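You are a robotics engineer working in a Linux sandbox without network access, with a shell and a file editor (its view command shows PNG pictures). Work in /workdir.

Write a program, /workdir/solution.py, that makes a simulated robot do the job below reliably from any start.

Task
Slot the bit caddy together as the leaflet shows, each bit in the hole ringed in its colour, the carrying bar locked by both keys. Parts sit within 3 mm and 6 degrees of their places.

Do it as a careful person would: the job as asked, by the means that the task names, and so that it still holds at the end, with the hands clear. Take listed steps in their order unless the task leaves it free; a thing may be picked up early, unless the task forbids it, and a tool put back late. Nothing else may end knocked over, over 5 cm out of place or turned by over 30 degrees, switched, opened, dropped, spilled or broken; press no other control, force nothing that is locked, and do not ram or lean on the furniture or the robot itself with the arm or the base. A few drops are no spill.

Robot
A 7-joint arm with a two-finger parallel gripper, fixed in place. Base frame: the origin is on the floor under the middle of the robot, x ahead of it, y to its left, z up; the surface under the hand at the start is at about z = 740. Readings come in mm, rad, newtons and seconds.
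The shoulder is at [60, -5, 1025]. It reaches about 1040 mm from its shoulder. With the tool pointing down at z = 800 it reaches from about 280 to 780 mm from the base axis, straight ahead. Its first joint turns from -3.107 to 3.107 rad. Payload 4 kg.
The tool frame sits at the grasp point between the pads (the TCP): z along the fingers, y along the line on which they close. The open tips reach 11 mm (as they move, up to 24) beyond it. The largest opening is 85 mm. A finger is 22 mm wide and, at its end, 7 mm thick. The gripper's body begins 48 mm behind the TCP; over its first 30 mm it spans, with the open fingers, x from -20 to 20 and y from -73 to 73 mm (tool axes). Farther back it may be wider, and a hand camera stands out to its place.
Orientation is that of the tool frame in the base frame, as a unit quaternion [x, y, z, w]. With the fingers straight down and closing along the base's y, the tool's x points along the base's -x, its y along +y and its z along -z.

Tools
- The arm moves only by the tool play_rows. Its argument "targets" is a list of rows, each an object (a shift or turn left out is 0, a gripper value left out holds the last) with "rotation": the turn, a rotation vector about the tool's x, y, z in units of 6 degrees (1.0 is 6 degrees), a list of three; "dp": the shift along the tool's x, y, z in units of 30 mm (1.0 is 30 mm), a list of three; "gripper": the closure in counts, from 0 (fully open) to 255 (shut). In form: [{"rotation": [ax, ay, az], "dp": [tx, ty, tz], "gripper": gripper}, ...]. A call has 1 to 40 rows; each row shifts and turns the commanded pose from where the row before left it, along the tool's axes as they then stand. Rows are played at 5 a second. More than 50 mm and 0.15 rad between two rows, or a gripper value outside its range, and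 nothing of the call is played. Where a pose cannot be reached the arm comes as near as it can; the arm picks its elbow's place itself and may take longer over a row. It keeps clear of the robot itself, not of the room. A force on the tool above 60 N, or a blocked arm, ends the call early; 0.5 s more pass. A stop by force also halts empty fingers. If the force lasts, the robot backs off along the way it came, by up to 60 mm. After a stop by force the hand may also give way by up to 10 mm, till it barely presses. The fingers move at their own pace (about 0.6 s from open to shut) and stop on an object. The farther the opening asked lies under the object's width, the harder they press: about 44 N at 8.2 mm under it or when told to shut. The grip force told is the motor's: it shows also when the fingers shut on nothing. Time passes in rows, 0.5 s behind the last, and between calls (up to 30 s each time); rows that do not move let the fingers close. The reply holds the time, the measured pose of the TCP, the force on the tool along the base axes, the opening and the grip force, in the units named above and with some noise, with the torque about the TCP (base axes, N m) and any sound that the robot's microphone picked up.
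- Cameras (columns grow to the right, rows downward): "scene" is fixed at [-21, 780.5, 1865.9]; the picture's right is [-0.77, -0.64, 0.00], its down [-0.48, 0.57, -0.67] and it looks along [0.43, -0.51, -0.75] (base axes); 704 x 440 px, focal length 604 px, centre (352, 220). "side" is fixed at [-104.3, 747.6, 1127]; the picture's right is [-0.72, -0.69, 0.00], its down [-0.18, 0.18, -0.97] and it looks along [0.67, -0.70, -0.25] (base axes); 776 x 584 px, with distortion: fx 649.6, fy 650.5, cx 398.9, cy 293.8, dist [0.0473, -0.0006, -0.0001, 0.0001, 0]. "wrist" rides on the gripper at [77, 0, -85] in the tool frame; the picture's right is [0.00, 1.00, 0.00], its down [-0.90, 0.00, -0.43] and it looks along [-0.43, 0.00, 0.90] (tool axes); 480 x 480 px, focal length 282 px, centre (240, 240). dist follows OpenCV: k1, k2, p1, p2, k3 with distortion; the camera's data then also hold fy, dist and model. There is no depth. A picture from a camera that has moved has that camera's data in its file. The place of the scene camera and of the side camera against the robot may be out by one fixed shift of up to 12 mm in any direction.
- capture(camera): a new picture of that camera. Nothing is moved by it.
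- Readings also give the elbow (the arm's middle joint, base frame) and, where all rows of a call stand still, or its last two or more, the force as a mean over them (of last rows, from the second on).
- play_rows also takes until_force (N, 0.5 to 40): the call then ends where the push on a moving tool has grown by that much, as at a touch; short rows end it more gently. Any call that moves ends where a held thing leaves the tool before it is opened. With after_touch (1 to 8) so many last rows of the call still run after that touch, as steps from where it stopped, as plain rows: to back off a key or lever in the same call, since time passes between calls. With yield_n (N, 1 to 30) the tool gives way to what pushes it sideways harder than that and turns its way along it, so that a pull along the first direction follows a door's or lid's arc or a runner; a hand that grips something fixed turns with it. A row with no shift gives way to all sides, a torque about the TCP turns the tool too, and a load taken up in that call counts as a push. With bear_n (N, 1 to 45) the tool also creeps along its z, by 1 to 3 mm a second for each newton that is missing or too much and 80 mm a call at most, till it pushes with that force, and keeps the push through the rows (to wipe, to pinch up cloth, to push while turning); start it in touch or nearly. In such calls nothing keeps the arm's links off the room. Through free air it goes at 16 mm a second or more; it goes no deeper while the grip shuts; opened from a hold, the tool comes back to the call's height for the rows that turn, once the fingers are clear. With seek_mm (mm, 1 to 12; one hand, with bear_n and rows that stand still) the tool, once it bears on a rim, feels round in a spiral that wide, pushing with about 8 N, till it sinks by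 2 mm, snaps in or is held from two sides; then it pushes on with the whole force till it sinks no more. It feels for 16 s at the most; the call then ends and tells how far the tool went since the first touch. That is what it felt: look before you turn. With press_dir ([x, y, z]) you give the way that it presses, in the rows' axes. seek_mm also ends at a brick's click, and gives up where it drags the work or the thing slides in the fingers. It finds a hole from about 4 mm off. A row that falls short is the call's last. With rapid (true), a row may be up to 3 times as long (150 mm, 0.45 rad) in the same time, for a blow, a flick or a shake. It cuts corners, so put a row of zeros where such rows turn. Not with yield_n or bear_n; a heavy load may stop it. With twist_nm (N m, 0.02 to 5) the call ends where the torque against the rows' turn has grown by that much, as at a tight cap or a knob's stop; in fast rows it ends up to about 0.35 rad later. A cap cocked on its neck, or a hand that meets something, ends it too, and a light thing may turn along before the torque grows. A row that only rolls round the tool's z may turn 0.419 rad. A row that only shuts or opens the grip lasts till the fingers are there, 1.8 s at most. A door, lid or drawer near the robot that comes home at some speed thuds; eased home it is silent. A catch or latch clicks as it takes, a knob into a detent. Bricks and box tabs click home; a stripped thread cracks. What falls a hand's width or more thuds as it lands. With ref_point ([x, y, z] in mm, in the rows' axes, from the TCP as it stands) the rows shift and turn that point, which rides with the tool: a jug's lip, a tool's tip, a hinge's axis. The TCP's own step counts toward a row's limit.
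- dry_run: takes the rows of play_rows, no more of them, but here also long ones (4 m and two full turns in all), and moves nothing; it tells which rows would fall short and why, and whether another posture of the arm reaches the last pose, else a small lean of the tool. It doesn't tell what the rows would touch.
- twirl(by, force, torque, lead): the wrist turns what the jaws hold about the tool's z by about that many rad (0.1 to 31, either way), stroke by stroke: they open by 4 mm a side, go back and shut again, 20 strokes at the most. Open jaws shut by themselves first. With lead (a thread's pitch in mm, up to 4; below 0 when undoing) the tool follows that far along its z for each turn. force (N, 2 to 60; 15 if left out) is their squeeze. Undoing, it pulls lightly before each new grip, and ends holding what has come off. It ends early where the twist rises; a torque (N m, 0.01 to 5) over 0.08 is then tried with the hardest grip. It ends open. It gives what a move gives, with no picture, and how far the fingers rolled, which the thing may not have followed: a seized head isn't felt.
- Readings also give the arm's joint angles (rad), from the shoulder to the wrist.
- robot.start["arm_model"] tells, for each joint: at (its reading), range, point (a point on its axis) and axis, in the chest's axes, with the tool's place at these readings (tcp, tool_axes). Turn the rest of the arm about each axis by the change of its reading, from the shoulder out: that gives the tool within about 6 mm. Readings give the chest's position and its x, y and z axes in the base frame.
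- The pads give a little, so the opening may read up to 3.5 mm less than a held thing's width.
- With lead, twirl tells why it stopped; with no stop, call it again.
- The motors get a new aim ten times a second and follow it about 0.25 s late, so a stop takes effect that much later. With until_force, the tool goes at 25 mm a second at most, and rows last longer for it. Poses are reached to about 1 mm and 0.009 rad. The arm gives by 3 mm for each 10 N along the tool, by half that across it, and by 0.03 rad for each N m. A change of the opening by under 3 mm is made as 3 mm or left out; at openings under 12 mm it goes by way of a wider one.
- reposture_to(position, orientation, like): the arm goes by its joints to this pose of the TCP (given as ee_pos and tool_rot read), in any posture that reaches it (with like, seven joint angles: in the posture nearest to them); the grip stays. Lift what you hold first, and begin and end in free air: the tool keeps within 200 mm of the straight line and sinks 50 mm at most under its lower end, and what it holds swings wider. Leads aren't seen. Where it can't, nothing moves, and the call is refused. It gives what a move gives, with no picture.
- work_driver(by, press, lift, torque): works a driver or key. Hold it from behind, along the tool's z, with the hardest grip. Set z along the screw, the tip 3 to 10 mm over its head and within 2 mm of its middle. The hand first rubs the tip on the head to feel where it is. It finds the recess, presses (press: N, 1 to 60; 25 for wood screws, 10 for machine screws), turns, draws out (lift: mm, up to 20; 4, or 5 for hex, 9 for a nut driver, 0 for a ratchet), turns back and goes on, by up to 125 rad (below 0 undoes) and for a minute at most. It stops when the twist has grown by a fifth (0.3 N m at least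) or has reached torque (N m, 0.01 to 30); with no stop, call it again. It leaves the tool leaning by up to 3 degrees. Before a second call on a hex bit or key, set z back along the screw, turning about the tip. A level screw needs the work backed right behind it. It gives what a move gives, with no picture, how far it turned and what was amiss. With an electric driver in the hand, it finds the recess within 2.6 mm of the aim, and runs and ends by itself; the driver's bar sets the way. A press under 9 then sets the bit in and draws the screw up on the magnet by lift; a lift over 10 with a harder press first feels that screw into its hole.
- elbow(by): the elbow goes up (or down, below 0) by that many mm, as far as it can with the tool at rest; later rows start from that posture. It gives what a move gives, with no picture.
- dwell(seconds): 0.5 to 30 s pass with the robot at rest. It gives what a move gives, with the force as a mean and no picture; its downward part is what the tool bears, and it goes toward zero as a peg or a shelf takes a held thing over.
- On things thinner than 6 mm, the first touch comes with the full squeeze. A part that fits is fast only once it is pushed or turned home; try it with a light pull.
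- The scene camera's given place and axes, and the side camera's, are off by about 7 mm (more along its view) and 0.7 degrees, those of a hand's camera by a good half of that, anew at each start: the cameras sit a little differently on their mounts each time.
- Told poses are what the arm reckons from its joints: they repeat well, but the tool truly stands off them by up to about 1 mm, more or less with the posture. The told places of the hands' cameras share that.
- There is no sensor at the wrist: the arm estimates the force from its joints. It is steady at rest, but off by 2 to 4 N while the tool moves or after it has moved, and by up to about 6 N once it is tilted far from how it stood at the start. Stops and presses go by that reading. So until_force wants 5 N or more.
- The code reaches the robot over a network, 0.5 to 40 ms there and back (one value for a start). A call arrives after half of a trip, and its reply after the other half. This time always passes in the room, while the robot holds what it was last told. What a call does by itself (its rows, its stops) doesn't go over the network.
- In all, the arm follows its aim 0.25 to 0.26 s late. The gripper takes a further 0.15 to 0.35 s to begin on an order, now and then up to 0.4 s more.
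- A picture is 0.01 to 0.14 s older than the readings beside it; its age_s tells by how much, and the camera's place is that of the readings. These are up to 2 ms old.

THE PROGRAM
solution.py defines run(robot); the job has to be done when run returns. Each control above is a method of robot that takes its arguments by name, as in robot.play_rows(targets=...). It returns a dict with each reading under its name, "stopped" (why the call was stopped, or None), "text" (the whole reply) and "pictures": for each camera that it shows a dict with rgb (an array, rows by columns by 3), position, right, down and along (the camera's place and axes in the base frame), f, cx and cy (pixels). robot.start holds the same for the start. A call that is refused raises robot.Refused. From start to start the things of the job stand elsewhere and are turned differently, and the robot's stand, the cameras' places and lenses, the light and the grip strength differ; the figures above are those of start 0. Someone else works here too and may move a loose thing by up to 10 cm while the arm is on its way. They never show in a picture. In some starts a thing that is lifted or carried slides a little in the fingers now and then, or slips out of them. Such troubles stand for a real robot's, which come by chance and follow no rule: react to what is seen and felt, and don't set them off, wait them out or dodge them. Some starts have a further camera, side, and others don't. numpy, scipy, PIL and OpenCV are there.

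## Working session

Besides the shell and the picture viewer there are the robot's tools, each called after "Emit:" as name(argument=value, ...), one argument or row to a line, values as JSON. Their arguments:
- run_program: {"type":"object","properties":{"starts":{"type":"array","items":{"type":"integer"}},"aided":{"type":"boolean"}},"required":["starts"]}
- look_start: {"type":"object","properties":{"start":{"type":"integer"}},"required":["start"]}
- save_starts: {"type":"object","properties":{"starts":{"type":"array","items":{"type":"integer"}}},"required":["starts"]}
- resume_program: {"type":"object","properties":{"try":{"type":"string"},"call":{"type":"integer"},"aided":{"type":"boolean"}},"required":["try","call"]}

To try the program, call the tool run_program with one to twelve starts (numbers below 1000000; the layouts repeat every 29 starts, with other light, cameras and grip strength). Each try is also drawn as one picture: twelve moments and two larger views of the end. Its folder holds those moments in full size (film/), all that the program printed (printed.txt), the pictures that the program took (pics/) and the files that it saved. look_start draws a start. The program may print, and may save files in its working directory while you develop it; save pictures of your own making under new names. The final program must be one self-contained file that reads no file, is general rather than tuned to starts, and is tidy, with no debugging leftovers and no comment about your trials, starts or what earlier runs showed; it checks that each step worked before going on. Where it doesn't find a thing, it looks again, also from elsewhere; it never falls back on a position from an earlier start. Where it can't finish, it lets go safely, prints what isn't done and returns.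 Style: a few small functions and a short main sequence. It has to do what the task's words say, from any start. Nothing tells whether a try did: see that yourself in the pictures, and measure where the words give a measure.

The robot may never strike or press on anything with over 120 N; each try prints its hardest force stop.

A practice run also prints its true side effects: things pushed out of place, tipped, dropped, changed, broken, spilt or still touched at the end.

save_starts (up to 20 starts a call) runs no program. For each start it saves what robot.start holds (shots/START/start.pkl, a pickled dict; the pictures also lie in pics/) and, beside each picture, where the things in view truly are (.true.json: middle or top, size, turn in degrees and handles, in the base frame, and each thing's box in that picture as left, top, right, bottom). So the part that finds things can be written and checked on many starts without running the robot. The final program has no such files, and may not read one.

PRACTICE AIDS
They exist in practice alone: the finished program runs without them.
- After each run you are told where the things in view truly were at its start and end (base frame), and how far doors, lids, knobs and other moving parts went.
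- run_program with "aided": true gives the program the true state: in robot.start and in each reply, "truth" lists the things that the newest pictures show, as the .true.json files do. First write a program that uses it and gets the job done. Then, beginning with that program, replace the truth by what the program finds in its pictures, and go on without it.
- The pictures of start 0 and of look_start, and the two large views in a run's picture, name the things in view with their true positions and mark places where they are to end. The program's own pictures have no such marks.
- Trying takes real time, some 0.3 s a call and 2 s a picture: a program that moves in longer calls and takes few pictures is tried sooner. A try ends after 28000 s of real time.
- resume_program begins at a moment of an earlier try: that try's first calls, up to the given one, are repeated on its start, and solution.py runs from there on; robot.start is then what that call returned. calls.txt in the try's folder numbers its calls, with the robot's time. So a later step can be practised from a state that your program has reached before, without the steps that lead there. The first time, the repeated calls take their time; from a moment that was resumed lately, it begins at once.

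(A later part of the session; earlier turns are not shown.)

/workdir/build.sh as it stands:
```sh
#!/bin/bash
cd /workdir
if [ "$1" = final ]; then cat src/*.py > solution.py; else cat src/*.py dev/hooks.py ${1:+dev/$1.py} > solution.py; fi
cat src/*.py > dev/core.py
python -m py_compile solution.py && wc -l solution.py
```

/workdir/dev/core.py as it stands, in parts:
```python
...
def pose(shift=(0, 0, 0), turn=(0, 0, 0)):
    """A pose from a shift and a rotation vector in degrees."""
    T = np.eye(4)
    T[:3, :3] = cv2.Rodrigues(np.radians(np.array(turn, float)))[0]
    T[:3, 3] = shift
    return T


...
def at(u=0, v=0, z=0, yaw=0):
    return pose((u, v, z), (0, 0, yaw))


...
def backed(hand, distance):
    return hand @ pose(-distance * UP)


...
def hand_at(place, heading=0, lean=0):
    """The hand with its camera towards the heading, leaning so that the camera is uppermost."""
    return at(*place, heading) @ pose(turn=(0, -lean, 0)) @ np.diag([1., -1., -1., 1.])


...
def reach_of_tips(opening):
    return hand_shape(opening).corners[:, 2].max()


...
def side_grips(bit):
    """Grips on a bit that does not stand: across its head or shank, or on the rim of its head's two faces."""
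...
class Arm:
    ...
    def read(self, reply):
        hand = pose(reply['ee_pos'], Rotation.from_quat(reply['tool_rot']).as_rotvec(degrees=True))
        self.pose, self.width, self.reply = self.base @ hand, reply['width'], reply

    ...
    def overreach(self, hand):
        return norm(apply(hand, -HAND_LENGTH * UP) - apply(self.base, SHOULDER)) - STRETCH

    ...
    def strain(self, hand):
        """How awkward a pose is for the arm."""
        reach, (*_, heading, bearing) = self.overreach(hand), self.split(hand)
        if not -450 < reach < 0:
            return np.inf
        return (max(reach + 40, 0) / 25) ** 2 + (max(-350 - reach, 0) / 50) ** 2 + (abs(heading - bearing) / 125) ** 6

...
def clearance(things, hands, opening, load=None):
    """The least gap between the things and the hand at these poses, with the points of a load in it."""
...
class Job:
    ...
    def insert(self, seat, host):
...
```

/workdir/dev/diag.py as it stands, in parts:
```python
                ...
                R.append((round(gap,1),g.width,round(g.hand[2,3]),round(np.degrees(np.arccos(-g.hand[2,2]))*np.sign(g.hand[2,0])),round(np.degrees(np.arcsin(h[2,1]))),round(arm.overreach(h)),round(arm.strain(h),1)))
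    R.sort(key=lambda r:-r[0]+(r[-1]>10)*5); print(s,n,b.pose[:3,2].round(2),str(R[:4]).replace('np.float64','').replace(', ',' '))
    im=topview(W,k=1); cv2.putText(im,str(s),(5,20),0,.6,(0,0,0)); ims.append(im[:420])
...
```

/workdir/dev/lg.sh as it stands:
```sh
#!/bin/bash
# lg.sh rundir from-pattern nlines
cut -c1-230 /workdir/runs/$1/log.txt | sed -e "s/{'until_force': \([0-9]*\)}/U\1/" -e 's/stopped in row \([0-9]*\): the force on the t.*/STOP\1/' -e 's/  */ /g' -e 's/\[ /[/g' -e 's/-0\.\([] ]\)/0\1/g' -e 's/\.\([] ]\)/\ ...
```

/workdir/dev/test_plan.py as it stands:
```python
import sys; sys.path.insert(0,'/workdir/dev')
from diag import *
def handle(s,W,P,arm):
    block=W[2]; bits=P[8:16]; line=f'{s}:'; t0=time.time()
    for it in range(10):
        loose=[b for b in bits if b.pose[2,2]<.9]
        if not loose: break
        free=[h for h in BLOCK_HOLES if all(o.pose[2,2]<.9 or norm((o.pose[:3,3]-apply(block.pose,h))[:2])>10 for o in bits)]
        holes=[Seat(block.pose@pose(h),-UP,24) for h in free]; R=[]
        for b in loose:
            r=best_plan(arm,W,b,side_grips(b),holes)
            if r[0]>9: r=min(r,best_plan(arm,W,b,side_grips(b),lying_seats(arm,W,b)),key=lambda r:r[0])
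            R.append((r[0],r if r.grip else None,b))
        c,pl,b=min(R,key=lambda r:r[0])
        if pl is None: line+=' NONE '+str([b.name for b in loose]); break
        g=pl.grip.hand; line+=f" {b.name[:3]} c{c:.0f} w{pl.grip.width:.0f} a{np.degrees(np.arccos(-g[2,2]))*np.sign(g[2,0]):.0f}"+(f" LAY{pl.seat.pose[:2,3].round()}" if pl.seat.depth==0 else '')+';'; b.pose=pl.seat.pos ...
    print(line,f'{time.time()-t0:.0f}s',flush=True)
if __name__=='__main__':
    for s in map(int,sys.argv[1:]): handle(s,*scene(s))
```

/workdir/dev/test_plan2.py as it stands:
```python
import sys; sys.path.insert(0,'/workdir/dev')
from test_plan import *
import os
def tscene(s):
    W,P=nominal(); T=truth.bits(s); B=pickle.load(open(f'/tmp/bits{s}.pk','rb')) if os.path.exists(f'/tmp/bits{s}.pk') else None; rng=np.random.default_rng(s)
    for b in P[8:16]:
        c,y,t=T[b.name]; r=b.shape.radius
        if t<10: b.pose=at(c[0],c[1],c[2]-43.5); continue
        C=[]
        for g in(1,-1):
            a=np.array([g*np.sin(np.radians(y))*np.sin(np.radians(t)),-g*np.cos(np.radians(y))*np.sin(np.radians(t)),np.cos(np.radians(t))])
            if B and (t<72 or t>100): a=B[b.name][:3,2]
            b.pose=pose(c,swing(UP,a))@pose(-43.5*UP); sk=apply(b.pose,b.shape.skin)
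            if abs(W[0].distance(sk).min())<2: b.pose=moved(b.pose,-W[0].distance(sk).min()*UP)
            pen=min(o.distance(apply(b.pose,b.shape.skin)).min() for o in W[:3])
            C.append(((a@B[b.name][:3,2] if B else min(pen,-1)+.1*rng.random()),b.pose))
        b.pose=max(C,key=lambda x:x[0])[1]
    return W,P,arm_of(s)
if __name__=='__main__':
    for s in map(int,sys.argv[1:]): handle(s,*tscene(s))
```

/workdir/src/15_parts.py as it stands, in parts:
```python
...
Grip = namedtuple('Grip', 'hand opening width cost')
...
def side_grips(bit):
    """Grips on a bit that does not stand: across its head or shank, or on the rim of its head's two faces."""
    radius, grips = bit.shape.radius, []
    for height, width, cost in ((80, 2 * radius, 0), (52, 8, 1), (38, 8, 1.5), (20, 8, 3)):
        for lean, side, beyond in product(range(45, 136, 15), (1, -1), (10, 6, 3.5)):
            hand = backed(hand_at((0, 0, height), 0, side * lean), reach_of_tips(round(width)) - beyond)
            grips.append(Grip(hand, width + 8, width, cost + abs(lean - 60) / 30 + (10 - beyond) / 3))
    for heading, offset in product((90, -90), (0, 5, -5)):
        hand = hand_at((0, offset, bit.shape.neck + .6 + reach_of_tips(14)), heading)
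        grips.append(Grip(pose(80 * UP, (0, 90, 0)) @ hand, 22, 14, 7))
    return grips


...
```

```bash
cd /workdir && export OMP_NUM_THREADS=1 && cat > /tmp/c.py <<'E'
import sys; sys.path.insert(0,'/workdir/dev')
from test_plan2 import *
W,P,arm=tscene(13); b=P[8]; print(b.pose[:3,3].round(),b.pose[:3,2].round(2)); O=[t for t in W if t is not b]
for g in side_grips(b):
    for spin in b.spins:
        h=b.pose@at(yaw=spin)@g.hand
        if h[2,2]<-.6 and arm.overreach(h)<10 and abs(h[2,1])<.2:
            print(g.width,g.hand[:3,3].round(),g.hand[:3,2].round(2),[round(arm.overreach(T)) for T in(h,backed(h,45))],round(arm.strain(h),1),min((round(clearance([o],[h,backed(h,45)],g.opening),1),o.name) for o in O))
E
python /tmp/c.py | sed 's/np.float64//' | awk 'NR%2' | head -24
```

```text
[ 132. -328.  -18.] [ 0.51 -0.86  0.02]
35.0 [-15.   0.  71.] [0.87 0.   0.5 ] [-19, -37] 0.7 ((-2.1), 'bench')
35.0 [11.  0. 73.] [-0.87  0.    0.5 ] [-18, -35] 4.2 ((-5.5), 'bench')
35.0 [17.  0. 70.] [-0.87  0.    0.5 ] [-20, -37] 4.0 ((0.0), 'bench')
35.0 [-12.   0.  68.] [0.71 0.   0.71] [-74, -101] 0.0 ((-3.5), 'bench')
35.0 [ 9.  0. 71.] [-0.71  0.    0.71] [-71, -98] 3.5 ((-6.2), 'bench')
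35.0 [14.  0. 66.] [-0.71  0.    0.71] [-75, -102] 3.4 ((-5.0), 'block')
8 [-16.   0.  43.] [0.87 0.   0.5 ] [-43, -60] 0.0 ((-3.6), 'bench')
8 [13.  0. 45.] [-0.87  0.    0.5 ] [-42, -59] 3.3 ((-7.1), 'bench')
8 [18.  0. 42.] [-0.87  0.    0.5 ] [-44, -61] 3.3 ((-1.5), 'bench')
8 [-13.   0.  39.] [0.71 0.   0.71] [-97, -123] 0.0 ((-4.9), 'bench')
8 [10.  0. 42.] [-0.71  0.    0.71] [-95, -121] 3.3 ((-10.3), 'block')
8 [15.  0. 37.] [-0.71  0.    0.71] [-99, -125] 3.3 ((-11.7), 'block')
8 [-16.   0.  29.] [0.87 0.   0.5 ] [-55, -71] 0.0 ((-3.9), 'bench')
8 [13.  0. 31.] [-0.87  0.    0.5 ] [-53, -70] 3.3 ((-7.3), 'bench')
8 [18.  0. 28.] [-0.87  0.    0.5 ] [-56, -72] 3.3 ((-2.0), 'bench')
8 [-13.   0.  25.] [0.71 0.   0.71] [-108, -134] 0.0 ((-5.2), 'bench')
8 [10.  0. 28.] [-0.71  0.    0.71] [-106, -132] 3.3 ((-11.6), 'block')
8 [15.  0. 23.] [-0.71  0.    0.71] [-110, -135] 3.3 ((-11.5), 'block')
8 [-18.   0.  15.] [0.97 0.   0.26] [-3, -8] 2.2 ((-2.6), 'bench')
8 [14.  0. 16.] [-0.97  0.    0.26] [-2, -8] 5.5 ((-6.4), 'bench')
8 [20.  0. 15.] [-0.97  0.    0.26] [-3, -9] 5.4 ((-0.2), 'bench')
8 [-16.   0.  11.] [0.87 0.   0.5 ] [-69, -86] 0.0 ((-4.6), 'bench')
8 [13.  0. 13.] [-0.87  0.    0.5 ] [-68, -84] 3.2 ((-7.9), 'bench')
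```

```bash
cd /workdir && export OMP_NUM_THREADS=1 && python - <<'E'
p='src/15_parts.py'; s=open(p).read()
a=s.index("        for lean, side, beyond in"); b=s.index("    for heading, offset")
s=s[:a]+'''        for lean, side, beyond in product(range(45, 136, 15), (1, -1), (10, 6, 3.5, 1, -1.5)):
            sin, cos = np.sin(np.radians(lean)), np.cos(np.radians(lean))
            if beyond * sin + 11 * abs(cos) > 3.3:
                hand = hand_at((0, 0, height - 8 * cos * (beyond < 3)), 0, side * lean)
                grips.append(Grip(backed(hand, reach_of_tips(round(width)) - beyond), width + 8, width,
                                  cost + abs(lean - 60) / 30 + (10 - beyond) ** 2 / 20))
'''+s[b:]
open(p,'w').write(s)
E
./build.sh t2; python dev/test_plan2.py 13 7 & python dev/test_plan2.py 21 2; wait
```

```text
1062 solution.py
13: blu c7 w26 a75; gre c8 w8 a60; bla c20 w35 a120 LAY[ -69. -328.]; bla c1 w35 a60; 39s
7: pur c4 w8 a75; gre c8 w22 a-45; bla c14 w35 a105 LAY[ -54. -308.]; bla c1 w35 a60; 30s
21: pur c7 w30 a75; gre c9 w22 a-60; blu c18 w8 a105 LAY[ -69. -347.]; blu c2 w26 a60; 95s
2: pur c4 w8 a75; gre c17 w14 a-90 LAY[ -54. -327.]; gre c3 w22 a75; 23s
```

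```bash
cd /workdir && df -h . | tail -1 && du -sh runs
```

```text
/dev/vda        252G  1.9G   80G   3% /
351M	runs
```

Emit:
run_program(
  starts=[71,61,94,104,135,137,168,170,198,186,205,218],
  aided=true,
)

```text
start 71: the program ran to its end; ended at 774 s after 457 calls; force stops 0; side effects: none; picture: runs/011_start71/film.png
truly, at the start (base frame, mm): gable end middle [545.0, 360.0, 826.0], turned 0.0 degrees; long side rail middle [670.0, 245.0, 772.0], turned -90.0 degrees; gable end middle [545.0, 305.0, 826.0], turned 0.0 degrees; long side rail middle [730.0, 245.0, 772.0], turned -90.0 degrees; tenoned rail middle [733.0, -65.0, 782.0], turned -90.0 degrees; cross divider middle [545.0, 250.0, 772.0], turned 0.0 degrees; cross divider middle [545.0, 197.0, 772.0], turned 0.0 degrees; cross divider middle [545.0, 144.0, 772.0], turned 0.0 degrees; white boring bit middle [665.0, -344.0, 795.0], turned -90.0 degrees; yellow boring bit middle [595.0, -406.0, 795.0], turned -90.0 degrees; orange boring bit middle [665.0, -468.0, 795.0], turned -90.0 degrees; red boring bit middle [595.0, -282.0, 795.0], turned -90.0 degrees; green boring bit middle [561.0, -438.0, 773.0], turned -127.0 degrees; blue boring bit middle [699.0, -257.0, 761.0], turned 156.0 degrees; purple boring bit middle [595.0, -344.0, 795.0], turned -90.0 degrees; black boring bit middle [754.0, -430.0, 757.0], turned 31.0 degrees
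truly, at the end (base frame, mm): gable end middle [600.0, 47.0, 830.0], turned 0.0 degrees; long side rail middle [544.0, -65.0, 796.0], turned 90.0 degrees; gable end middle [600.0, -177.0, 830.0], turned 0.0 degrees; long side rail middle [656.0, -65.0, 796.0], turned 90.0 degrees; tenoned rail middle [600.0, -65.0, 786.0], turned -90.0 degrees; cross divider middle [600.0, -9.0, 796.0], turned 0.0 degrees; cross divider middle [600.0, -65.0, 796.0], turned 0.0 degrees; cross divider middle [600.0, -121.0, 796.0], turned 0.0 degrees; white boring bit middle [572.0, 19.0, 799.0], turned 15.0 degrees; yellow boring bit middle [572.0, -37.0, 799.0], turned -90.0 degrees; orange boring bit middle [572.0, -93.0, 799.0], turned -45.0 degrees; red boring bit middle [572.0, -149.0, 799.0], turned -135.0 degrees; green boring bit middle [628.0, 19.0, 799.0], turned -55.0 degrees; blue boring bit middle [727.0, -270.0, 761.0], turned 168.0 degrees; purple boring bit middle [628.0, -93.0, 799.0], turned -150.0 degrees; black boring bit middle [628.0, -149.0, 799.0], turned 123.0 degrees
TROUBLE blue the fingers met something at the blue

start 61: the program ran to its end; ended at 812 s after 512 calls; force stops 0; side effects: caddy bit green on the floor; caddy bit blue on the floor; picture: runs/011_start61/film.png
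truly, at the start (base frame, mm): gable end middle [95.0, 605.0, 826.0], turned 45.0 degrees; long side rail middle [265.0, 612.0, 772.0], turned -45.0 degrees; gable end middle [134.0, 566.0, 826.0], turned 45.0 degrees; long side rail middle [308.0, 654.0, 772.0], turned -45.0 degrees; tenoned rail middle [529.0, 437.0, 782.0], turned -45.0 degrees; cross divider middle [173.0, 527.0, 772.0], turned 45.0 degrees; cross divider middle [211.0, 489.0, 772.0], turned 45.0 degrees; cross divider middle [248.0, 452.0, 772.0], turned 45.0 degrees; white boring bit middle [678.0, 192.0, 795.0], turned -45.0 degrees; yellow boring bit middle [672.0, 98.0, 795.0], turned -45.0 degrees; orange boring bit middle [766.0, 104.0, 795.0], turned -45.0 degrees; red boring bit middle [585.0, 186.0, 795.0], turned -45.0 degrees; green boring bit middle [665.0, 55.0, 760.0], turned -137.0 degrees; blue boring bit middle [692.0, 277.0, 760.0], turned -88.0 degrees; purple boring bit middle [570.0, 131.0, 762.0], turned 41.0 degrees; black boring bit middle [776.0, 214.0, 757.0], turned -2.0 degrees
truly, at the end (base frame, mm): gable end middle [93.0, 613.0, 826.0], turned 45.0 degrees; long side rail middle [395.0, 304.0, 796.0], turned 135.0 degrees; gable end middle [515.0, 264.0, 830.0], turned 45.0 degrees; long side rail middle [475.0, 383.0, 796.0], turned 135.0 degrees; tenoned rail middle [435.0, 343.0, 786.0], turned -45.0 degrees; cross divider middle [395.0, 383.0, 796.0], turned 45.0 degrees; cross divider middle [435.0, 344.0, 796.0], turned 45.0 degrees; cross divider middle [475.0, 304.0, 796.0], turned 45.0 degrees; white boring bit middle [356.0, 383.0, 799.0], turned -33.0 degrees; yellow boring bit middle [395.0, 344.0, 799.0], turned -45.0 degrees; orange boring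 bit middle [435.0, 303.0, 799.0], turned 0.0 degrees; red boring bit middle [475.0, 265.0, 799.0], turned -90.0 degrees; green boring bit middle [24.0, 233.0, 8.0], turned -77.0 degrees; blue boring bit middle [-129.0, 686.0, 9.0], turned 121.0 degrees; purple boring bit middle [475.0, 344.0, 799.0], turned 75.0 degrees; black boring bit middle [514.0, 303.0, 799.0], turned -4.0 degrees
TROUBLE blue the blue does not go in
TROUBLE green the green is not where it was
TROUBLE gable the fingers met something at the gable
TROUBLE gable the fingers met something at the gable
TROUBLE key the key does not go in

start 94: the program ran to its end; ended at 804 s after 499 calls; force stops 0; side effects: none; picture: runs/011_start94/film.png
truly, at the start (base frame, mm): gable end middle [569.0, -60.0, 826.0], turned -45.0 degrees; long side rail middle [576.0, -230.0, 772.0], turned -135.0 degrees; gable end middle [530.0, -99.0, 826.0], turned -45.0 degrees; long side rail middle [619.0, -272.0, 772.0], turned -135.0 degrees; tenoned rail middle [402.0, -494.0, 782.0], turned -135.0 degrees; cross divider middle [491.0, -138.0, 772.0], turned -45.0 degrees; cross divider middle [454.0, -175.0, 772.0], turned -45.0 degrees; cross divider middle [416.0, -213.0, 772.0], turned -45.0 degrees; white boring bit middle [156.0, -643.0, 795.0], turned -135.0 degrees; yellow boring bit middle [63.0, -637.0, 795.0], turned -135.0 degrees; orange boring bit middle [68.0, -730.0, 795.0], turned -135.0 degrees; red boring bit middle [150.0, -549.0, 795.0], turned -135.0 degrees; green boring bit middle [-2.0, -709.0, 760.0], turned -133.0 degrees; blue boring bit middle [200.0, -599.0, 795.0], turned -135.0 degrees; purple boring bit middle [67.0, -563.0, 762.0], turned -40.0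 degrees; black boring bit middle [180.0, -730.0, 757.0], turned 5.0 degrees
truly, at the end (base frame, mm): gable end middle [387.0, -321.0, 830.0], turned -45.0 degrees; long side rail middle [267.0, -361.0, 796.0], turned 45.0 degrees; gable end middle [228.0, -480.0, 830.0], turned -45.0 degrees; long side rail middle [560.0, 12.0, 753.0], turned 130.0 degrees; tenoned rail middle [307.0, -400.0, 786.0], turned -135.0 degrees; cross divider middle [346.0, -361.0, 796.0], turned -45.0 degrees; cross divider middle [307.0, -401.0, 796.0], turned -45.0 degrees; cross divider middle [267.0, -440.0, 796.0], turned -45.0 degrees; white boring bit middle [347.0, -321.0, 799.0], turned -180.0 degrees; yellow boring bit middle [307.0, -361.0, 799.0], turned -135.0 degrees; orange boring bit middle [267.0, -400.0, 799.0], turned -105.0 degrees; red boring bit middle [228.0, -439.0, 799.0], turned -178.0 degrees; green boring bit middle [-2.0, -710.0, 760.0], turned -133.0 degrees; blue boring bit middle [346.0, -400.0, 799.0], turned -168.0 degrees; purple boring bit middle [309.0, -441.0, 800.0], turned 33.0 degrees; black boring bit middle [268.0, -480.0, 799.0], turned -49.0 degrees
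TROUBLE green no plan
TROUBLE green no plan
TROUBLE side rail the side rail does not go in

start 104: the program ran to its end; ended at 765 s after 474 calls; force stops 0; side effects: none; picture: runs/011_start104/film.png
truly, at the start (base frame, mm): gable end middle [131.0, 569.0, 826.0], turned 45.0 degrees; long side rail middle [301.0, 576.0, 772.0], turned -45.0 degrees; gable end middle [170.0, 530.0, 826.0], turned 45.0 degrees; long side rail middle [343.0, 619.0, 772.0], turned -45.0 degrees; tenoned rail middle [564.0, 402.0, 782.0], turned -45.0 degrees; cross divider middle [209.0, 491.0, 772.0], turned 45.0 degrees; cross divider middle [246.0, 454.0, 772.0], turned 45.0 degrees; cross divider middle [284.0, 416.0, 772.0], turned 45.0 degrees; white boring bit middle [713.0, 156.0, 795.0], turned -45.0 degrees; yellow boring bit middle [708.0, 63.0, 795.0], turned -45.0 degrees; orange boring bit middle [801.0, 69.0, 795.0], turned -45.0 degrees; red boring bit middle [620.0, 151.0, 795.0], turned -45.0 degrees; green boring bit middle [765.0, -29.0, 758.0], turned -122.0 degrees; blue boring bit middle [733.0, 229.0, 761.0], turned 62.0 degrees; purple boring bit middle [656.0, 68.0, 762.0], turned -130.0 degrees; black boring bit middle [824.0, 174.0, 757.0], turned 12.0 degrees
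truly, at the end (base frame, mm): gable end middle [140.0, 568.0, 826.0], turned 45.0 degrees; long side rail middle [431.0, 267.0, 796.0], turned 135.0 degrees; gable end middle [550.0, 228.0, 830.0], turned 45.0 degrees; long side rail middle [511.0, 346.0, 796.0], turned 135.0 degrees; tenoned rail middle [471.0, 307.0, 786.0], turned -45.0 degrees; cross divider middle [431.0, 347.0, 796.0], turned 45.0 degrees; cross divider middle [471.0, 307.0, 796.0], turned 45.0 degrees; cross divider middle [510.0, 267.0, 796.0], turned 45.0 degrees; white boring bit middle [392.0, 347.0, 799.0], turned -15.0 degrees; yellow boring bit middle [431.0, 307.0, 799.0], turned -45.0 degrees; orange boring bit middle [471.0, 268.0, 799.0], turned -8.0 degrees; red boring bit middle [511.0, 228.0, 799.0], turned -90.0 degrees; green boring bit middle [679.0, -38.0, 760.0], turned -119.0 degrees; blue boring bit middle [471.0, 346.0, 799.0], turned 125.0 degrees; purple boring bit middle [110.0, 575.0, 762.0], turned -41.0 degrees; black boring bit middle [549.0, 268.0, 799.0], turned -18.0 degrees
TROUBLE purple the purple does not go in
TROUBLE green the green is not where it was
TROUBLE gable the fingers met something at the gable
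TROUBLE gable the fingers met something at the gable
TROUBLE gable the fingers met something at the gable
TROUBLE key no plan
TROUBLE key no plan

start 135: the program did not end by itself; ended at 85 s after 39 calls; force stops 0; side effects: none; picture: runs/011_start135/film.png
truly, at the start (base frame, mm): gable end middle [495.0, 410.0, 826.0], turned 0.0 degrees; long side rail middle [620.0, 295.0, 772.0], turned -90.0 degrees; gable end middle [495.0, 355.0, 826.0], turned 0.0 degrees; long side rail middle [680.0, 295.0, 772.0], turned -90.0 degrees; tenoned rail middle [683.0, -15.0, 782.0], turned -90.0 degrees; cross divider middle [495.0, 300.0, 772.0], turned 0.0 degrees; cross divider middle [495.0, 247.0, 772.0], turned 0.0 degrees; cross divider middle [495.0, 194.0, 772.0], turned 0.0 degrees; white boring bit middle [615.0, -294.0, 795.0], turned -90.0 degrees; yellow boring bit middle [545.0, -356.0, 795.0], turned -90.0 degrees; orange boring bit middle [617.0, -416.0, 796.0], turned -93.0 degrees; red boring bit middle [545.0, -232.0, 795.0], turned -90.0 degrees; green boring bit middle [591.0, -463.0, 768.0], turned -117.0 degrees; blue boring bit middle [676.0, -213.0, 761.0], turned 13.0 degrees; purple boring bit middle [513.0, -312.0, 762.0], turned -173.0 degrees; black boring bit middle [669.0, -327.0, 764.0], turned 35.0 degrees
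truly, at the end (base frame, mm): gable end middle [495.0, 410.0, 826.0], turned 0.0 degrees; long side rail middle [620.0, 295.0, 772.0], turned -90.0 degrees; gable end middle [495.0, 355.0, 826.0], turned 0.0 degrees; long side rail middle [680.0, 295.0, 772.0], turned -90.0 degrees; tenoned rail middle [683.0, -15.0, 782.0], turned -90.0 degrees; cross divider middle [495.0, 300.0, 772.0], turned 0.0 degrees; cross divider middle [495.0, 247.0, 772.0], turned 0.0 degrees; cross divider middle [495.0, 194.0, 772.0], turned 0.0 degrees; white boring bit middle [615.0, -294.0, 795.0], turned -90.0 degrees; yellow boring bit middle [545.0, -356.0, 795.0], turned -90.0 degrees; orange boring bit middle [617.0, -416.0, 796.0], turned -93.0 degrees; red boring bit middle [545.0, -232.0, 795.0], turned -90.0 degrees; green boring bit middle [591.0, -463.0, 768.0], turned -117.0 degrees; blue boring bit middle [676.0, -213.0, 761.0], turned 13.0 degrees; purple boring bit middle [513.0, -312.0, 762.0], turned -173.0 degrees; black boring bit middle [669.0, -327.0, 764.0], turned 35.0 degrees

start 137: the program ran to its end; ended at 531 s after 295 calls; force stops 0; side effects: caddy bit black is still touched; picture: runs/011_start137/film.png
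truly, at the start (base frame, mm): gable end middle [545.0, 460.0, 826.0], turned 0.0 degrees; long side rail middle [670.0, 345.0, 772.0], turned -90.0 degrees; gable end middle [545.0, 405.0, 826.0], turned 0.0 degrees; long side rail middle [730.0, 345.0, 772.0], turned -90.0 degrees; tenoned rail middle [733.0, 35.0, 782.0], turned -90.0 degrees; cross divider middle [545.0, 350.0, 772.0], turned 0.0 degrees; cross divider middle [545.0, 297.0, 772.0], turned 0.0 degrees; cross divider middle [545.0, 244.0, 772.0], turned 0.0 degrees; white boring bit middle [665.0, -244.0, 795.0], turned -90.0 degrees; yellow boring bit middle [595.0, -306.0, 795.0], turned -90.0 degrees; orange boring bit middle [665.0, -368.0, 795.0], turned -90.0 degrees; red boring bit middle [595.0, -182.0, 795.0], turned -90.0 degrees; green boring bit middle [567.0, -414.0, 758.0], turned -149.0 degrees; blue boring bit middle [678.0, -93.0, 779.0], turned 20.0 degrees; purple boring bit middle [569.0, -231.0, 778.0], turned 143.0 degrees; black boring bit middle [665.0, -306.0, 795.0], turned -90.0 degrees
truly, at the end (base frame, mm): gable end middle [600.0, 147.0, 830.0], turned 0.0 degrees; long side rail middle [544.0, 35.0, 796.0], turned -90.0 degrees; gable end middle [600.0, -77.0, 830.0], turned 0.0 degrees; long side rail middle [656.0, 36.0, 796.0], turned -90.0 degrees; tenoned rail middle [600.0, 35.0, 786.0], turned -90.0 degrees; cross divider middle [600.0, 91.0, 796.0], turned 0.0 degrees; cross divider middle [600.0, 36.0, 796.0], turned 0.0 degrees; cross divider middle [601.0, -20.0, 796.0], turned 0.0 degrees; white boring bit middle [665.0, -244.0, 795.0], turned -90.0 degrees; yellow boring bit middle [595.0, -306.0, 795.0], turned -90.0 degrees; orange boring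 bit middle [665.0, -368.0, 795.0], turned -90.0 degrees; red boring bit middle [595.0, -182.0, 795.0], turned -90.0 degrees; green boring bit middle [665.0, -182.0, 795.0], turned 27.0 degrees; blue boring bit middle [595.0, -243.0, 795.0], turned -177.0 degrees; purple boring bit middle [595.0, -368.0, 795.0], turned 123.0 degrees; black boring bit middle [499.0, 476.0, 795.0], turned -30.0 degrees
TROUBLE black the black does not go in
crash

start 168: the program ran to its end; ended at 793 s after 463 calls; force stops 0; side effects: none; picture: runs/011_start168/film.png
truly, at the start (base frame, mm): gable end middle [495.0, 310.0, 826.0], turned 0.0 degrees; long side rail middle [620.0, 195.0, 772.0], turned -90.0 degrees; gable end middle [495.0, 255.0, 826.0], turned 0.0 degrees; long side rail middle [680.0, 195.0, 772.0], turned -90.0 degrees; tenoned rail middle [683.0, -115.0, 782.0], turned -90.0 degrees; cross divider middle [495.0, 200.0, 772.0], turned 0.0 degrees; cross divider middle [495.0, 147.0, 772.0], turned 0.0 degrees; cross divider middle [495.0, 94.0, 772.0], turned 0.0 degrees; white boring bit middle [615.0, -394.0, 795.0], turned -90.0 degrees; yellow boring bit middle [545.0, -456.0, 795.0], turned -90.0 degrees; orange boring bit middle [615.0, -518.0, 795.0], turned -90.0 degrees; red boring bit middle [545.0, -332.0, 795.0], turned -90.0 degrees; green boring bit middle [461.0, -485.0, 760.0], turned 124.0 degrees; blue boring bit middle [647.0, -302.0, 765.0], turned 16.0 degrees; purple boring bit middle [514.0, -393.0, 775.0], turned 116.0 degrees; black boring bit middle [615.0, -456.0, 795.0], turned -90.0 degrees
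truly, at the end (base frame, mm): gable end middle [551.0, -3.0, 830.0], turned 0.0 degrees; long side rail middle [495.0, -116.0, 796.0], turned 90.0 degrees; gable end middle [551.0, -228.0, 830.0], turned 0.0 degrees; long side rail middle [607.0, -116.0, 796.0], turned 90.0 degrees; tenoned rail middle [551.0, -116.0, 786.0], turned -90.0 degrees; cross divider middle [551.0, -60.0, 796.0], turned 0.0 degrees; cross divider middle [551.0, -116.0, 796.0], turned 0.0 degrees; cross divider middle [551.0, -172.0, 796.0], turned 0.0 degrees; white boring bit middle [522.0, -31.0, 799.0], turned 30.0 degrees; yellow boring bit middle [523.0, -87.0, 799.0], turned -92.0 degrees; orange boring bit middle [522.0, -143.0, 799.0], turned -75.0 degrees; red boring bit middle [522.0, -199.0, 799.0], turned -133.0 degrees; green boring bit middle [578.0, -31.0, 799.0], turned -30.0 degrees; blue boring bit middle [580.0, -86.0, 800.0], turned 56.0 degrees; purple boring bit middle [579.0, -143.0, 799.0], turned 65.0 degrees; black boring bit middle [578.0, -200.0, 799.0], turned -120.0 degrees

start 170: the program ran to its end; ended at 907 s after 534 calls; force stops 0; side effects: none; picture: runs/011_start170/film.png
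truly, at the start (base frame, mm): gable end middle [545.0, 310.0, 826.0], turned 0.0 degrees; long side rail middle [670.0, 195.0, 772.0], turned -90.0 degrees; gable end middle [545.0, 255.0, 826.0], turned 0.0 degrees; long side rail middle [730.0, 195.0, 772.0], turned -90.0 degrees; tenoned rail middle [733.0, -115.0, 782.0], turned -90.0 degrees; cross divider middle [545.0, 200.0, 772.0], turned 0.0 degrees; cross divider middle [545.0, 147.0, 772.0], turned 0.0 degrees; cross divider middle [545.0, 94.0, 772.0], turned 0.0 degrees; white boring bit middle [665.0, -394.0, 795.0], turned -90.0 degrees; yellow boring bit middle [595.0, -456.0, 795.0], turned -90.0 degrees; orange boring bit middle [665.0, -518.0, 795.0], turned -90.0 degrees; red boring bit middle [595.0, -330.0, 796.0], turned -90.0 degrees; green boring bit middle [548.0, -494.0, 760.0], turned -12.0 degrees; blue boring bit middle [706.0, -323.0, 761.0], turned -6.0 degrees; purple boring bit middle [565.0, -370.0, 775.0], turned -30.0 degrees; black boring bit middle [729.0, -464.0, 764.0], turned -36.0 degrees
truly, at the end (base frame, mm): gable end middle [601.0, -3.0, 830.0], turned 0.0 degrees; long side rail middle [545.0, -115.0, 796.0], turned 90.0 degrees; gable end middle [601.0, -227.0, 830.0], turned 0.0 degrees; long side rail middle [657.0, -115.0, 796.0], turned 90.0 degrees; tenoned rail middle [601.0, -115.0, 786.0], turned -90.0 degrees; cross divider middle [601.0, -59.0, 796.0], turned 0.0 degrees; cross divider middle [601.0, -115.0, 796.0], turned 0.0 degrees; cross divider middle [601.0, -171.0, 796.0], turned 0.0 degrees; white boring bit middle [573.0, -30.0, 799.0], turned 45.0 degrees; yellow boring bit middle [573.0, -87.0, 799.0], turned -90.0 degrees; orange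 boring bit middle [573.0, -142.0, 799.0], turned -60.0 degrees; red boring bit middle [572.0, -199.0, 799.0], turned -106.0 degrees; green boring bit middle [629.0, -31.0, 799.0], turned 119.0 degrees; blue boring bit middle [537.0, -460.0, 761.0], turned 164.0 degrees; purple boring bit middle [628.0, -143.0, 799.0], turned -82.0 degrees; black boring bit middle [628.0, -198.0, 799.0], turned 2.0 degrees
TROUBLE blue the blue is not where it was

start 198: the program ran to its end; ended at 746 s after 457 calls; force stops 0; side effects: none; picture: runs/011_start198/film.png
truly, at the start (base frame, mm): gable end middle [495.0, 560.0, 826.0], turned 0.0 degrees; long side rail middle [620.0, 445.0, 772.0], turned -90.0 degrees; gable end middle [495.0, 505.0, 826.0], turned 0.0 degrees; long side rail middle [680.0, 445.0, 772.0], turned -90.0 degrees; tenoned rail middle [683.0, 135.0, 782.0], turned -90.0 degrees; cross divider middle [495.0, 450.0, 772.0], turned 0.0 degrees; cross divider middle [495.0, 397.0, 772.0], turned 0.0 degrees; cross divider middle [495.0, 344.0, 772.0], turned 0.0 degrees; white boring bit middle [615.0, -144.0, 795.0], turned -90.0 degrees; yellow boring bit middle [545.0, -206.0, 795.0], turned -90.0 degrees; orange boring bit middle [615.0, -268.0, 795.0], turned -90.0 degrees; red boring bit middle [545.0, -82.0, 795.0], turned -90.0 degrees; green boring bit middle [577.0, -305.0, 760.0], turned -86.0 degrees; blue boring bit middle [652.0, -61.0, 761.0], turned -155.0 degrees; purple boring bit middle [502.0, -130.0, 762.0], turned 2.0 degrees; black boring bit middle [615.0, -206.0, 795.0], turned -90.0 degrees
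truly, at the end (base frame, mm): gable end middle [551.0, 247.0, 830.0], turned 0.0 degrees; long side rail middle [495.0, 136.0, 796.0], turned -90.0 degrees; gable end middle [551.0, 24.0, 830.0], turned 0.0 degrees; long side rail middle [607.0, 136.0, 796.0], turned -90.0 degrees; tenoned rail middle [551.0, 136.0, 786.0], turned -90.0 degrees; cross divider middle [551.0, 192.0, 796.0], turned 0.0 degrees; cross divider middle [551.0, 136.0, 796.0], turned 0.0 degrees; cross divider middle [551.0, 80.0, 796.0], turned 0.0 degrees; white boring bit middle [523.0, 219.0, 799.0], turned 15.0 degrees; yellow boring bit middle [522.0, 163.0, 799.0], turned -75.0 degrees; orange boring bit middle [523.0, 107.0, 799.0], turned -60.0 degrees; red boring bit middle [523.0, 51.0, 799.0], turned -150.0 degrees; green boring bit middle [593.0, -336.0, 755.0], turned 105.0 degrees; blue boring bit middle [579.0, 163.0, 799.0], turned 69.0 degrees; purple boring bit middle [578.0, 107.0, 799.0], turned 145.0 degrees; black boring bit middle [579.0, 51.0, 799.0], turned 30.0 degrees
TROUBLE green the fingers missed the green
TROUBLE green the fingers missed the green

start 186: the program crashed; ended at 45 s after 19 calls; force stops 0; side effects: none; picture: runs/011_start186/film.png
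truly, at the start (base frame, mm): gable end middle [711.0, 10.0, 826.0], turned -45.0 degrees; long side rail middle [718.0, -159.0, 772.0], turned -135.0 degrees; gable end middle [672.0, -28.0, 826.0], turned -45.0 degrees; long side rail middle [760.0, -202.0, 772.0], turned -135.0 degrees; tenoned rail middle [543.0, -423.0, 782.0], turned -135.0 degrees; cross divider middle [633.0, -67.0, 772.0], turned -45.0 degrees; cross divider middle [595.0, -105.0, 772.0], turned -45.0 degrees; cross divider middle [558.0, -142.0, 772.0], turned -45.0 degrees; white boring bit middle [298.0, -572.0, 795.0], turned -135.0 degrees; yellow boring bit middle [204.0, -566.0, 795.0], turned -135.0 degrees; orange boring bit middle [210.0, -660.0, 795.0], turned -135.0 degrees; red boring bit middle [292.0, -479.0, 795.0], turned -135.0 degrees; green boring bit middle [148.0, -667.0, 760.0], turned -146.0 degrees; blue boring bit middle [406.0, -547.0, 761.0], turned 145.0 degrees; purple boring bit middle [248.0, -523.0, 795.0], turned -135.0 degrees; black boring bit middle [294.0, -805.0, 752.0], turned -139.0 degrees
truly, at the end (base frame, mm): gable end middle [711.0, 10.0, 826.0], turned -45.0 degrees; long side rail middle [718.0, -159.0, 772.0], turned -135.0 degrees; gable end middle [672.0, -28.0, 826.0], turned -45.0 degrees; long side rail middle [760.0, -202.0, 772.0], turned -135.0 degrees; tenoned rail middle [543.0, -423.0, 782.0], turned -135.0 degrees; cross divider middle [633.0, -67.0, 772.0], turned -45.0 degrees; cross divider middle [595.0, -105.0, 772.0], turned -45.0 degrees; cross divider middle [558.0, -142.0, 772.0], turned -45.0 degrees; white boring bit middle [298.0, -572.0, 795.0], turned -135.0 degrees; yellow boring bit middle [204.0, -566.0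, 795.0], turned -135.0 degrees; orange boring bit middle [210.0, -660.0, 795.0], turned -135.0 degrees; red boring bit middle [292.0, -479.0, 795.0], turned -135.0 degrees; green boring bit middle [148.0, -667.0, 760.0], turned -146.0 degrees; blue boring bit middle [406.0, -547.0, 761.0], turned 145.0 degrees; purple boring bit middle [248.0, -523.0, 795.0], turned -135.0 degrees; black boring bit middle [294.0, -805.0, 752.0], turned -139.0 degrees
Traceback (most recent call last):
  File "solution.py", line 1041, in run
    job.travel(eye_at((*place, 290)), 0); views.append(job.look())
    ~~~~~~~~~~^^^^^^^^^^^^^^^^^^^^^^^^^^
  File "solution.py", line 816, in travel
    raise Trouble('the arm was stopped on its way')
<run_path>.Trouble: the arm was stopped on its way

start 205: the program ran to its end; ended at 215 s after 140 calls; force stops 1, the hardest at 87 N; side effects: caddy end1 is still touched; caddy end0 is still touched; picture: runs/011_start205/film.png
truly, at the start (base frame, mm): gable end middle [495.0, 360.0, 826.0], turned 0.0 degrees; long side rail middle [620.0, 245.0, 772.0], turned -90.0 degrees; gable end middle [495.0, 305.0, 826.0], turned 0.0 degrees; long side rail middle [680.0, 245.0, 772.0], turned -90.0 degrees; tenoned rail middle [683.0, -65.0, 782.0], turned -90.0 degrees; cross divider middle [495.0, 250.0, 772.0], turned 0.0 degrees; cross divider middle [495.0, 197.0, 772.0], turned 0.0 degrees; cross divider middle [495.0, 144.0, 772.0], turned 0.0 degrees; white boring bit middle [615.0, -344.0, 795.0], turned -90.0 degrees; yellow boring bit middle [545.0, -406.0, 795.0], turned -90.0 degrees; orange boring bit middle [615.0, -468.0, 795.0], turned -90.0 degrees; red boring bit middle [545.0, -282.0, 795.0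], turned -90.0 degrees; green boring bit middle [501.0, -486.0, 760.0], turned 47.0 degrees; blue boring bit middle [615.0, -282.0, 795.0], turned -90.0 degrees; purple boring bit middle [502.0, -328.0, 762.0], turned -1.0 degrees; black boring bit middle [640.0, -416.0, 795.0], turned -5.0 degrees
truly, at the end (base frame, mm): gable end middle [496.0, 366.0, 826.0], turned 0.0 degrees; long side rail middle [620.0, 245.0, 772.0], turned -90.0 degrees; gable end middle [510.0, 391.0, 865.0], turned 0.0 degrees; long side rail middle [680.0, 245.0, 772.0], turned -90.0 degrees; tenoned rail middle [683.0, -65.0, 782.0], turned -91.0 degrees; cross divider middle [495.0, 250.0, 772.0], turned 0.0 degrees; cross divider middle [495.0, 197.0, 772.0], turned 0.0 degrees; cross divider middle [495.0, 144.0, 772.0], turned 0.0 degrees; white boring bit middle [615.0, -344.0, 795.0], turned -90.0 degrees; yellow boring bit middle [547.0, -407.0, 796.0], turned -89.0 degrees; orange boring bit middle [615.0, -468.0, 795.0], turned -90.0 degrees; red boring bit middle [545.0, -282.0, 795.0], turned -90.0 degrees; green boring bit middle [505.0, -381.0, 760.0], turned 166.0 degrees; blue boring bit middle [615.0, -282.0, 795.0], turned -90.0 degrees; purple boring bit middle [492.0, -325.0, 762.0], turned 17.0 degrees; black boring bit middle [640.0, -416.0, 795.0], turned -5.0 degrees
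TROUBLE green the green is not where it was
TROUBLE purple the fingers met something at the purple
TROUBLE purple the fingers met something at the purple
TROUBLE gable the fingers missed the gable
TROUBLE gable the gable does not go in
crash

start 218: the program ran to its end; ended at 313 s after 187 calls; force stops 0; side effects: caddy bit blue on the floor; caddy middle is still touched; caddy end0 is still touched; picture: runs/011_start218/film.png
truly, at the start (base frame, mm): gable end middle [545.0, 410.0, 826.0], turned 0.0 degrees; long side rail middle [670.0, 295.0, 772.0], turned -90.0 degrees; gable end middle [545.0, 355.0, 826.0], turned 0.0 degrees; long side rail middle [730.0, 295.0, 772.0], turned -90.0 degrees; tenoned rail middle [733.0, -15.0, 782.0], turned -90.0 degrees; cross divider middle [545.0, 300.0, 772.0], turned 0.0 degrees; cross divider middle [545.0, 247.0, 772.0], turned 0.0 degrees; cross divider middle [545.0, 194.0, 772.0], turned 0.0 degrees; white boring bit middle [665.0, -294.0, 795.0], turned -90.0 degrees; yellow boring bit middle [595.0, -356.0, 795.0], turned -90.0 degrees; orange boring bit middle [665.0, -418.0, 795.0], turned -90.0 degrees; red boring bit middle [595.0, -232.0, 795.0], turned -89.0 degrees; green boring bit middle [512.0, -418.0, 760.0], turned 38.0 degrees; blue boring bit middle [720.0, -217.0, 761.0], turned 40.0 degrees; purple boring bit middle [573.0, -269.0, 779.0], turned 55.0 degrees; black boring bit middle [665.0, -356.0, 795.0], turned -90.0 degrees
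truly, at the end (base frame, mm): gable end middle [556.0, 403.0, 827.0], turned 0.0 degrees; long side rail middle [670.0, 295.0, 772.0], turned -90.0 degrees; gable end middle [600.0, -127.0, 830.0], turned 0.0 degrees; long side rail middle [730.0, 295.0, 772.0], turned -90.0 degrees; tenoned rail middle [513.0, 430.0, 802.0], turned -2.0 degrees; cross divider middle [545.0, 300.0, 772.0], turned 0.0 degrees; cross divider middle [545.0, 247.0, 772.0], turned 0.0 degrees; cross divider middle [545.0, 194.0, 772.0], turned 0.0 degrees; white boring bit middle [665.0, -294.0, 795.0], turned -90.0 degrees; yellow boring bit middle [595.0, -356.0, 795.0], turned -90.0 degrees; orange boring bit middle [665.0, -418.0, 795.0], turned -90.0 degrees; red boring bit middle [595.0, -232.0, 795.0], turned -89.0 degrees; green boring bit middle [596.0, -294.0, 795.0], turned 74.0 degrees; blue boring bit middle [387.0, 1205.0, 9.0], turned 1.0 degrees; purple boring bit middle [596.0, -418.0, 795.0], turned 9.0 degrees; black boring bit middle [665.0, -356.0, 795.0], turned -90.0 degrees
TROUBLE blue the blue does not go in
TROUBLE gable the fingers met something at the gable
TROUBLE gable the fingers met something at the gable
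TROUBLE tenoned rail the arm was stopped on its way
crash
```

```bash
cd /workdir
for s in 135 186; do echo "== $s"; cat runs/011_start$s/printed.txt | tail -3; dev/lg.sh 011_start$s . 200 | tail -6; done; grep -H "T NEW" runs/011_*/log.txt | sed 's/runs.011_start//; s/log.txt//; s/  */ /g' | awk '{print}' | grep -v "bit" | grep -v -E "\[ ?-?(0|1|56|57|55)\. +-?(0|1|112|111|113|56|55|57)\. " | head -30
```

```text
== 135
 look v015_green
 measured green 0.97 [34.76 -483.02 -33.43 -54.4 7.76 -0.14]
 plan 6.0 w 8 [14.83 0 52.83] [-0.71 0 -0.71] src [38 -448 9 -11 -3 -103 -41] dst [-15 -414 29 32 -32 -135 -42] 24
 81.5 n5 [34.3 -440.3 52.6] e[-1 -0.4 -0.5][0 0.2 0 ] F[2 -2 1] w16.0 
 look v016_green
 measured green 0.96 [34.91 -483.19 -33.97 -44.98 -44.09 -95.94]
== 186
  File "solution.py", line 816, in travel
    raise Trouble('the arm was stopped on its way')
<run_path>.Trouble: the arm was stopped on its way
 38.6 n20 [-54.4 -1.5 24.6] e[0.6 -1.5 19.6][0 0.1 -0.1] F[-1 -1 1] w0.0 U6 STOP13
 39.3 n1 [-54.7 -1.1 60 ] e[0.3 -1.1 0 ][0.2 0.1 -0.1] F[0 -1 -1] w0.0 
support 0.23097112860892388 [502 -370.98 776.38 0 0 -129.02] [0.3 -3.74 4.37 -0.7 0.01 -0.34]
 43.7 n17 [-84.2 -469.9 180.3] e[-0.4 0.1 -0.1][-0.2 -0.1 -0.2] F[0 1 0] w0.0 q[-0.2 1.2 -1.8] 
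 look v006_survey
 44.8 n8 [-55.6 -462.1 180.5] e[-141.7 -42.1 0.1][-0.2 0.1 -0.2] F[-2 0 -1] w0.0 
104/: T NEW gable end [-50. 420. 51.] 46.0 4
104/: T NEW gable end [-50. 417. 51.] 45.0 6
104/: T NEW gable end [ 1. -116. 55.] 45.0 2
198/: T NEW long side rail [-56. 2. 20.] -90.0 0
198/: T NEW cross divider [-1. 2. 20.] 0.0 0
205/: T NEW tenoned rail [70. -7. 11.] -90.0 9
205/: T NEW tenoned rail [70. -9. 13.] -90.0 13
205/: T NEW gable end [-117. 428. 51.] 0.0 5
218/: T NEW gable end [-49. 425. 51.] 1.0 0
218/: T NEW gable end [-49. 418. 51.] 0.0 6
218/: T NEW gable end [-45. 418. 52.] 0.0 7
61/: T NEW gable end [-50. 424. 50.] 45.0 1
61/: T NEW gable end [-50. 415. 50.] 45.0 9
61/: T NEW gable end [-50. 431. 50.] 45.0 4
61/: T NEW gable end [ 1. -114. 54.] 45.0 1
61/: T NEW long side rail [-54. -0. 20.] 134.0 0
71/: T NEW tenoned rail [ 0. 2. 11.] -90.0 0
71/: T NEW cross divider [ 2. 57. 21.] 0.0 0
94/: T NEW long side rail [-114. 470. -22.] 130.0 109
```

```bash
cd /workdir && tail -3 runs/011_start135/calls.txt | cut -c1-300; ls runs/011_start135; grep -H "^support" runs/011_*/log.txt | sed 's/runs.011_start//; s/log.txt//; s/  */ /g'; grep -H "^block" runs/011_*/log.txt | sed 's/runs.011_start//; s/log.txt//; s/  */ /g'; grep -H "^spot" runs/011_*/log.txt | sed 's/runs.011_start//; s/log.txt//; s/  */ /g' | awk '{printf "%s; ", $0}'
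```

```text
37 81.5 s play_rows
38 81.5 s capture
39 84.6 s play_rows
calls.txt
film
film.png
log.txt
pics
printed.txt
solution.py
v001_cal.pkl
v002_cal.pkl
v003_cal.pkl
v004_cal.pkl
v005_cal.pkl
v006_survey.pkl
v007_survey.pkl
v008_survey.pkl
v009_survey.pkl
v010_survey.pkl
v011_survey.pkl
v012_survey.pkl
v013_survey.pkl
v014_green.pkl
v015_green.pkl
v016_green.pkl
104/:support 0.9979013641133263 [469.76 307.86 775.28 0. 0. 44.87] [ 2.1 -3.16 2.66 0.22 -0.13 0.2 ]
135/:support 0.9984193888303478 [550.7 -13.53 776.18 0. 0. 0.24] [-3.24 -0.81 4.65 0.48 0.21 -0.3 ]
137/:support 0.9957378795950985 [599.66 35.1 776.08 0. 0. 0.09] [-2.29 -0.22 4.9 0.13 0.19 -0.12]
168/:support 0.9983914209115281 [ 549.88 -115.94 775.68 0. 0. -0.02] [ 2.02 0.53 5.67 -0.25 -0.04 0.14]
170/:support 0.9994703389830508 [ 600.84 -113.56 775.58 0. 0. -0.03] [-0.4 -1.1 9.6 0.17 -0.41 -0.24]
186/:support 0.23097112860892388 [ 502. -370.98 776.38 -0. -0. -129.02] [ 0.3 -3.74 4.37 -0.7 0.01 -0.34]
198/:support 0.9989327641408752 [551.1 134.34 775.88 0. 0. 0.05] [ 0.72 0.63 -0.41 0.29 0.04 -0.36]
205/:support 0.29637526652452023 [612.58 -62.66 775.38 0. 0. -0.09] [ 0.24 1.13 -2.38 0.25 -0.04 -0.38]
218/:support 0.9984101748807631 [601.31 -14.65 775.38 0. 0. 0.02] [-1.51 -0.2 -0.26 0.23 0.56 0.04]
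61/:support 1.0 [435.05 342.69 776.18 0. -0. 45.16] [ 2.82 -0.13 2.77 0.06 -0.54 -0.16]
71/:support 0.9989583333333333 [599.52 -65.56 775.48 0. 0. 0.06] [-2.63 -4.3 -2.37 0.01 -0.5 -0.48]
94/:support 1.0 [ 306.92 -400.55 775.48 0. 0. -45.12] [-0.97 -0.29 9.7 0.31 0.04 -0.23]
104/:block 0.7487046632124352 [ 31.18 -309.74 -23.87 0. 0. 0.05]
135/:block 0.8725361366622865 [ 30.05 -310.21 -23.74 0. 0. 0.09]
137/:block 0.9128137384412153 [ 29.35 -310.6 -24.26 0. 0. 0.01]
168/:block 0.9093369418132612 [ 30.17 -309.36 -24.08 0. 0. 0.07]
170/:block 0.8978288633461047 [ 30.8 -309.71 -24.21 0. 0. 0.04]
198/:block 0.877496671105193 [ 29.35 -310.13 -24.12 0. 0. -0.02]
205/:block 0.37433862433862436 [ 32.27 -313.12 -23.76 0. 0. 0.06]
218/:block 0.8935611038107752 [ 30.6 -310.1 -24.02 0. 0. 0.1 ]
61/:block 0.9154557463672391 [ 29.47 -309.49 -23.8 0. 0. -0.06]
71/:block 0.90625 [ 29.96 -310.39 -24.1 0. 0. -0.06]
94/:block 0.9129287598944591 [ 31. -310.15 -24.21 0. 0. 0.01]
104/:spot black 0.5 [ 0.5 0.3 -2.9] [ 0.72 -0.69 0.06]; 104/:spot purple 0.48 [ 1.2 -1.7 2.1] [-0.07 0.94 0.33]; 104/:spot blue 0.47 [ 0.4 -0.5 -2.7] [ 0.31 -0.93 0.18]; 104/:spot green 0.63 [ 0.4 1.1 -0.7] [-0.2 0.97 0.15]; 135/:spot black 0.67 [1.4 1.5 0.6] [ 0.6 -0.78 0.18]; 135/:spot purple 0.67 [2.6 1. 0.5] [-0.1 0.98 0.17]; 135/:spot blue 0.71 [2.4 1.4 0.4] [ 0.23 -0.96 0.14]; 135/:spot green 0.87 [3. 1.3 0.5] [0.12 0.81 0.57]; 137/:spot purple 0.68 [-0.2 0.2 -1.6] [0.85 0.31 0.43]; 137/:spot blue 0.82 [ 0. -0.1 -0.8] [ 0.9 -0.25 -0.35]; 137/:spot green 0.88 [-0.9 -0.5 0.3] [-0.48 0.86 0.16]; 168/:spot purple 0.68 [-0.1 -0.5 -0.8] [0.74 0.49 0.46]; 168/:spot blue 0.83 [-0.1 -0.8 -0.5] [ 0.26 -0.96 0.02]; 168/:spot green 0.71 [ 0.5 -1. -0.7] [0.82 0.57 0.1 ]; 170/:spot black 0.52 [ 1.7 1.4 -0.2] [-0.57 -0.78 0.26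]; 170/:spot purple 0.78 [ 1.8 2.2 -1. ] [0.79 0.37 0.49]; 170/:spot blue 0.71 [ 1.1 1.3 -0.5] [-0.08 -0.99 0.14]; 170/:spot green 0.69 [ 2. 1.2 -1.3] [-0.25 -0.96 0.12]; 198/:spot purple 0.74 [ 0.6 -1.9 -1.4] [ 0. -0.98 0.19]; 198/:spot blue 0.77 [ 1.3 -1.2 -0.9] [-0.43 0.89 0.14]; 198/:spot green 0.63 [ 1. 3.4 15.7] [-0.94 -0.2 -0.28]; 205/:spot purple 0.61 [4. 3.6 6.7] [-0.06 -0.98 0.16]; 205/:spot green 0.7 [ 3.8 6.7 -4.2] [ 0.73 -0.66 0.18]; 218/:spot purple 0.67 [ 1. -0.7 -1.2] [0.85 0.43 0.31]; 218/:spot blue 0.79 [ 1.8 -0.6 -2. ] [ 0.67 -0.73 0.17]; 218/:spot green 0.81 [ 1.5 -0.3 -0.4] [ 0.64 -0.76 0.1 ]; 61/:spot black 0.64 [ 0.8 0.4 -0.5] [0.72 0.69 0.04]; 61/:spot purple 0.76 [-0.5 0.1 -0.8] [-0.03 -0.98 0.17]; 61/:spot blue 0.85 [-0.1 0.6 0.6] [-0.7 0.7 0.16]; 61/:spot green 0.73 [ 1.4 0.4 -0.4] [0.04 0.99 0.11]; 71/:spot black 0.77 [ 0.3 -0.7 -1.7] [ 0.5 -0.86 0.06]; 71/:spot blue 0.82 [ 0.3 -0.9 -1.4] [0.22 0.96 0.15]; 71/:spot green 0.74 [ 0.2 -0.3 -0.6] [0.8 0.4 0.45]; 94/:spot black 0.77 [ 1.2 -1.8 -1.5] [ 0.77 -0.64 0.03]; 94/:spot purple 0.74 [ 0.7 -1.6 -1. ] [ 0.07 -0.98 0.18]; 94/:spot green 0.69 [ 2. -2.2 10.4] [-1. -0.06 -0.07]; 
```

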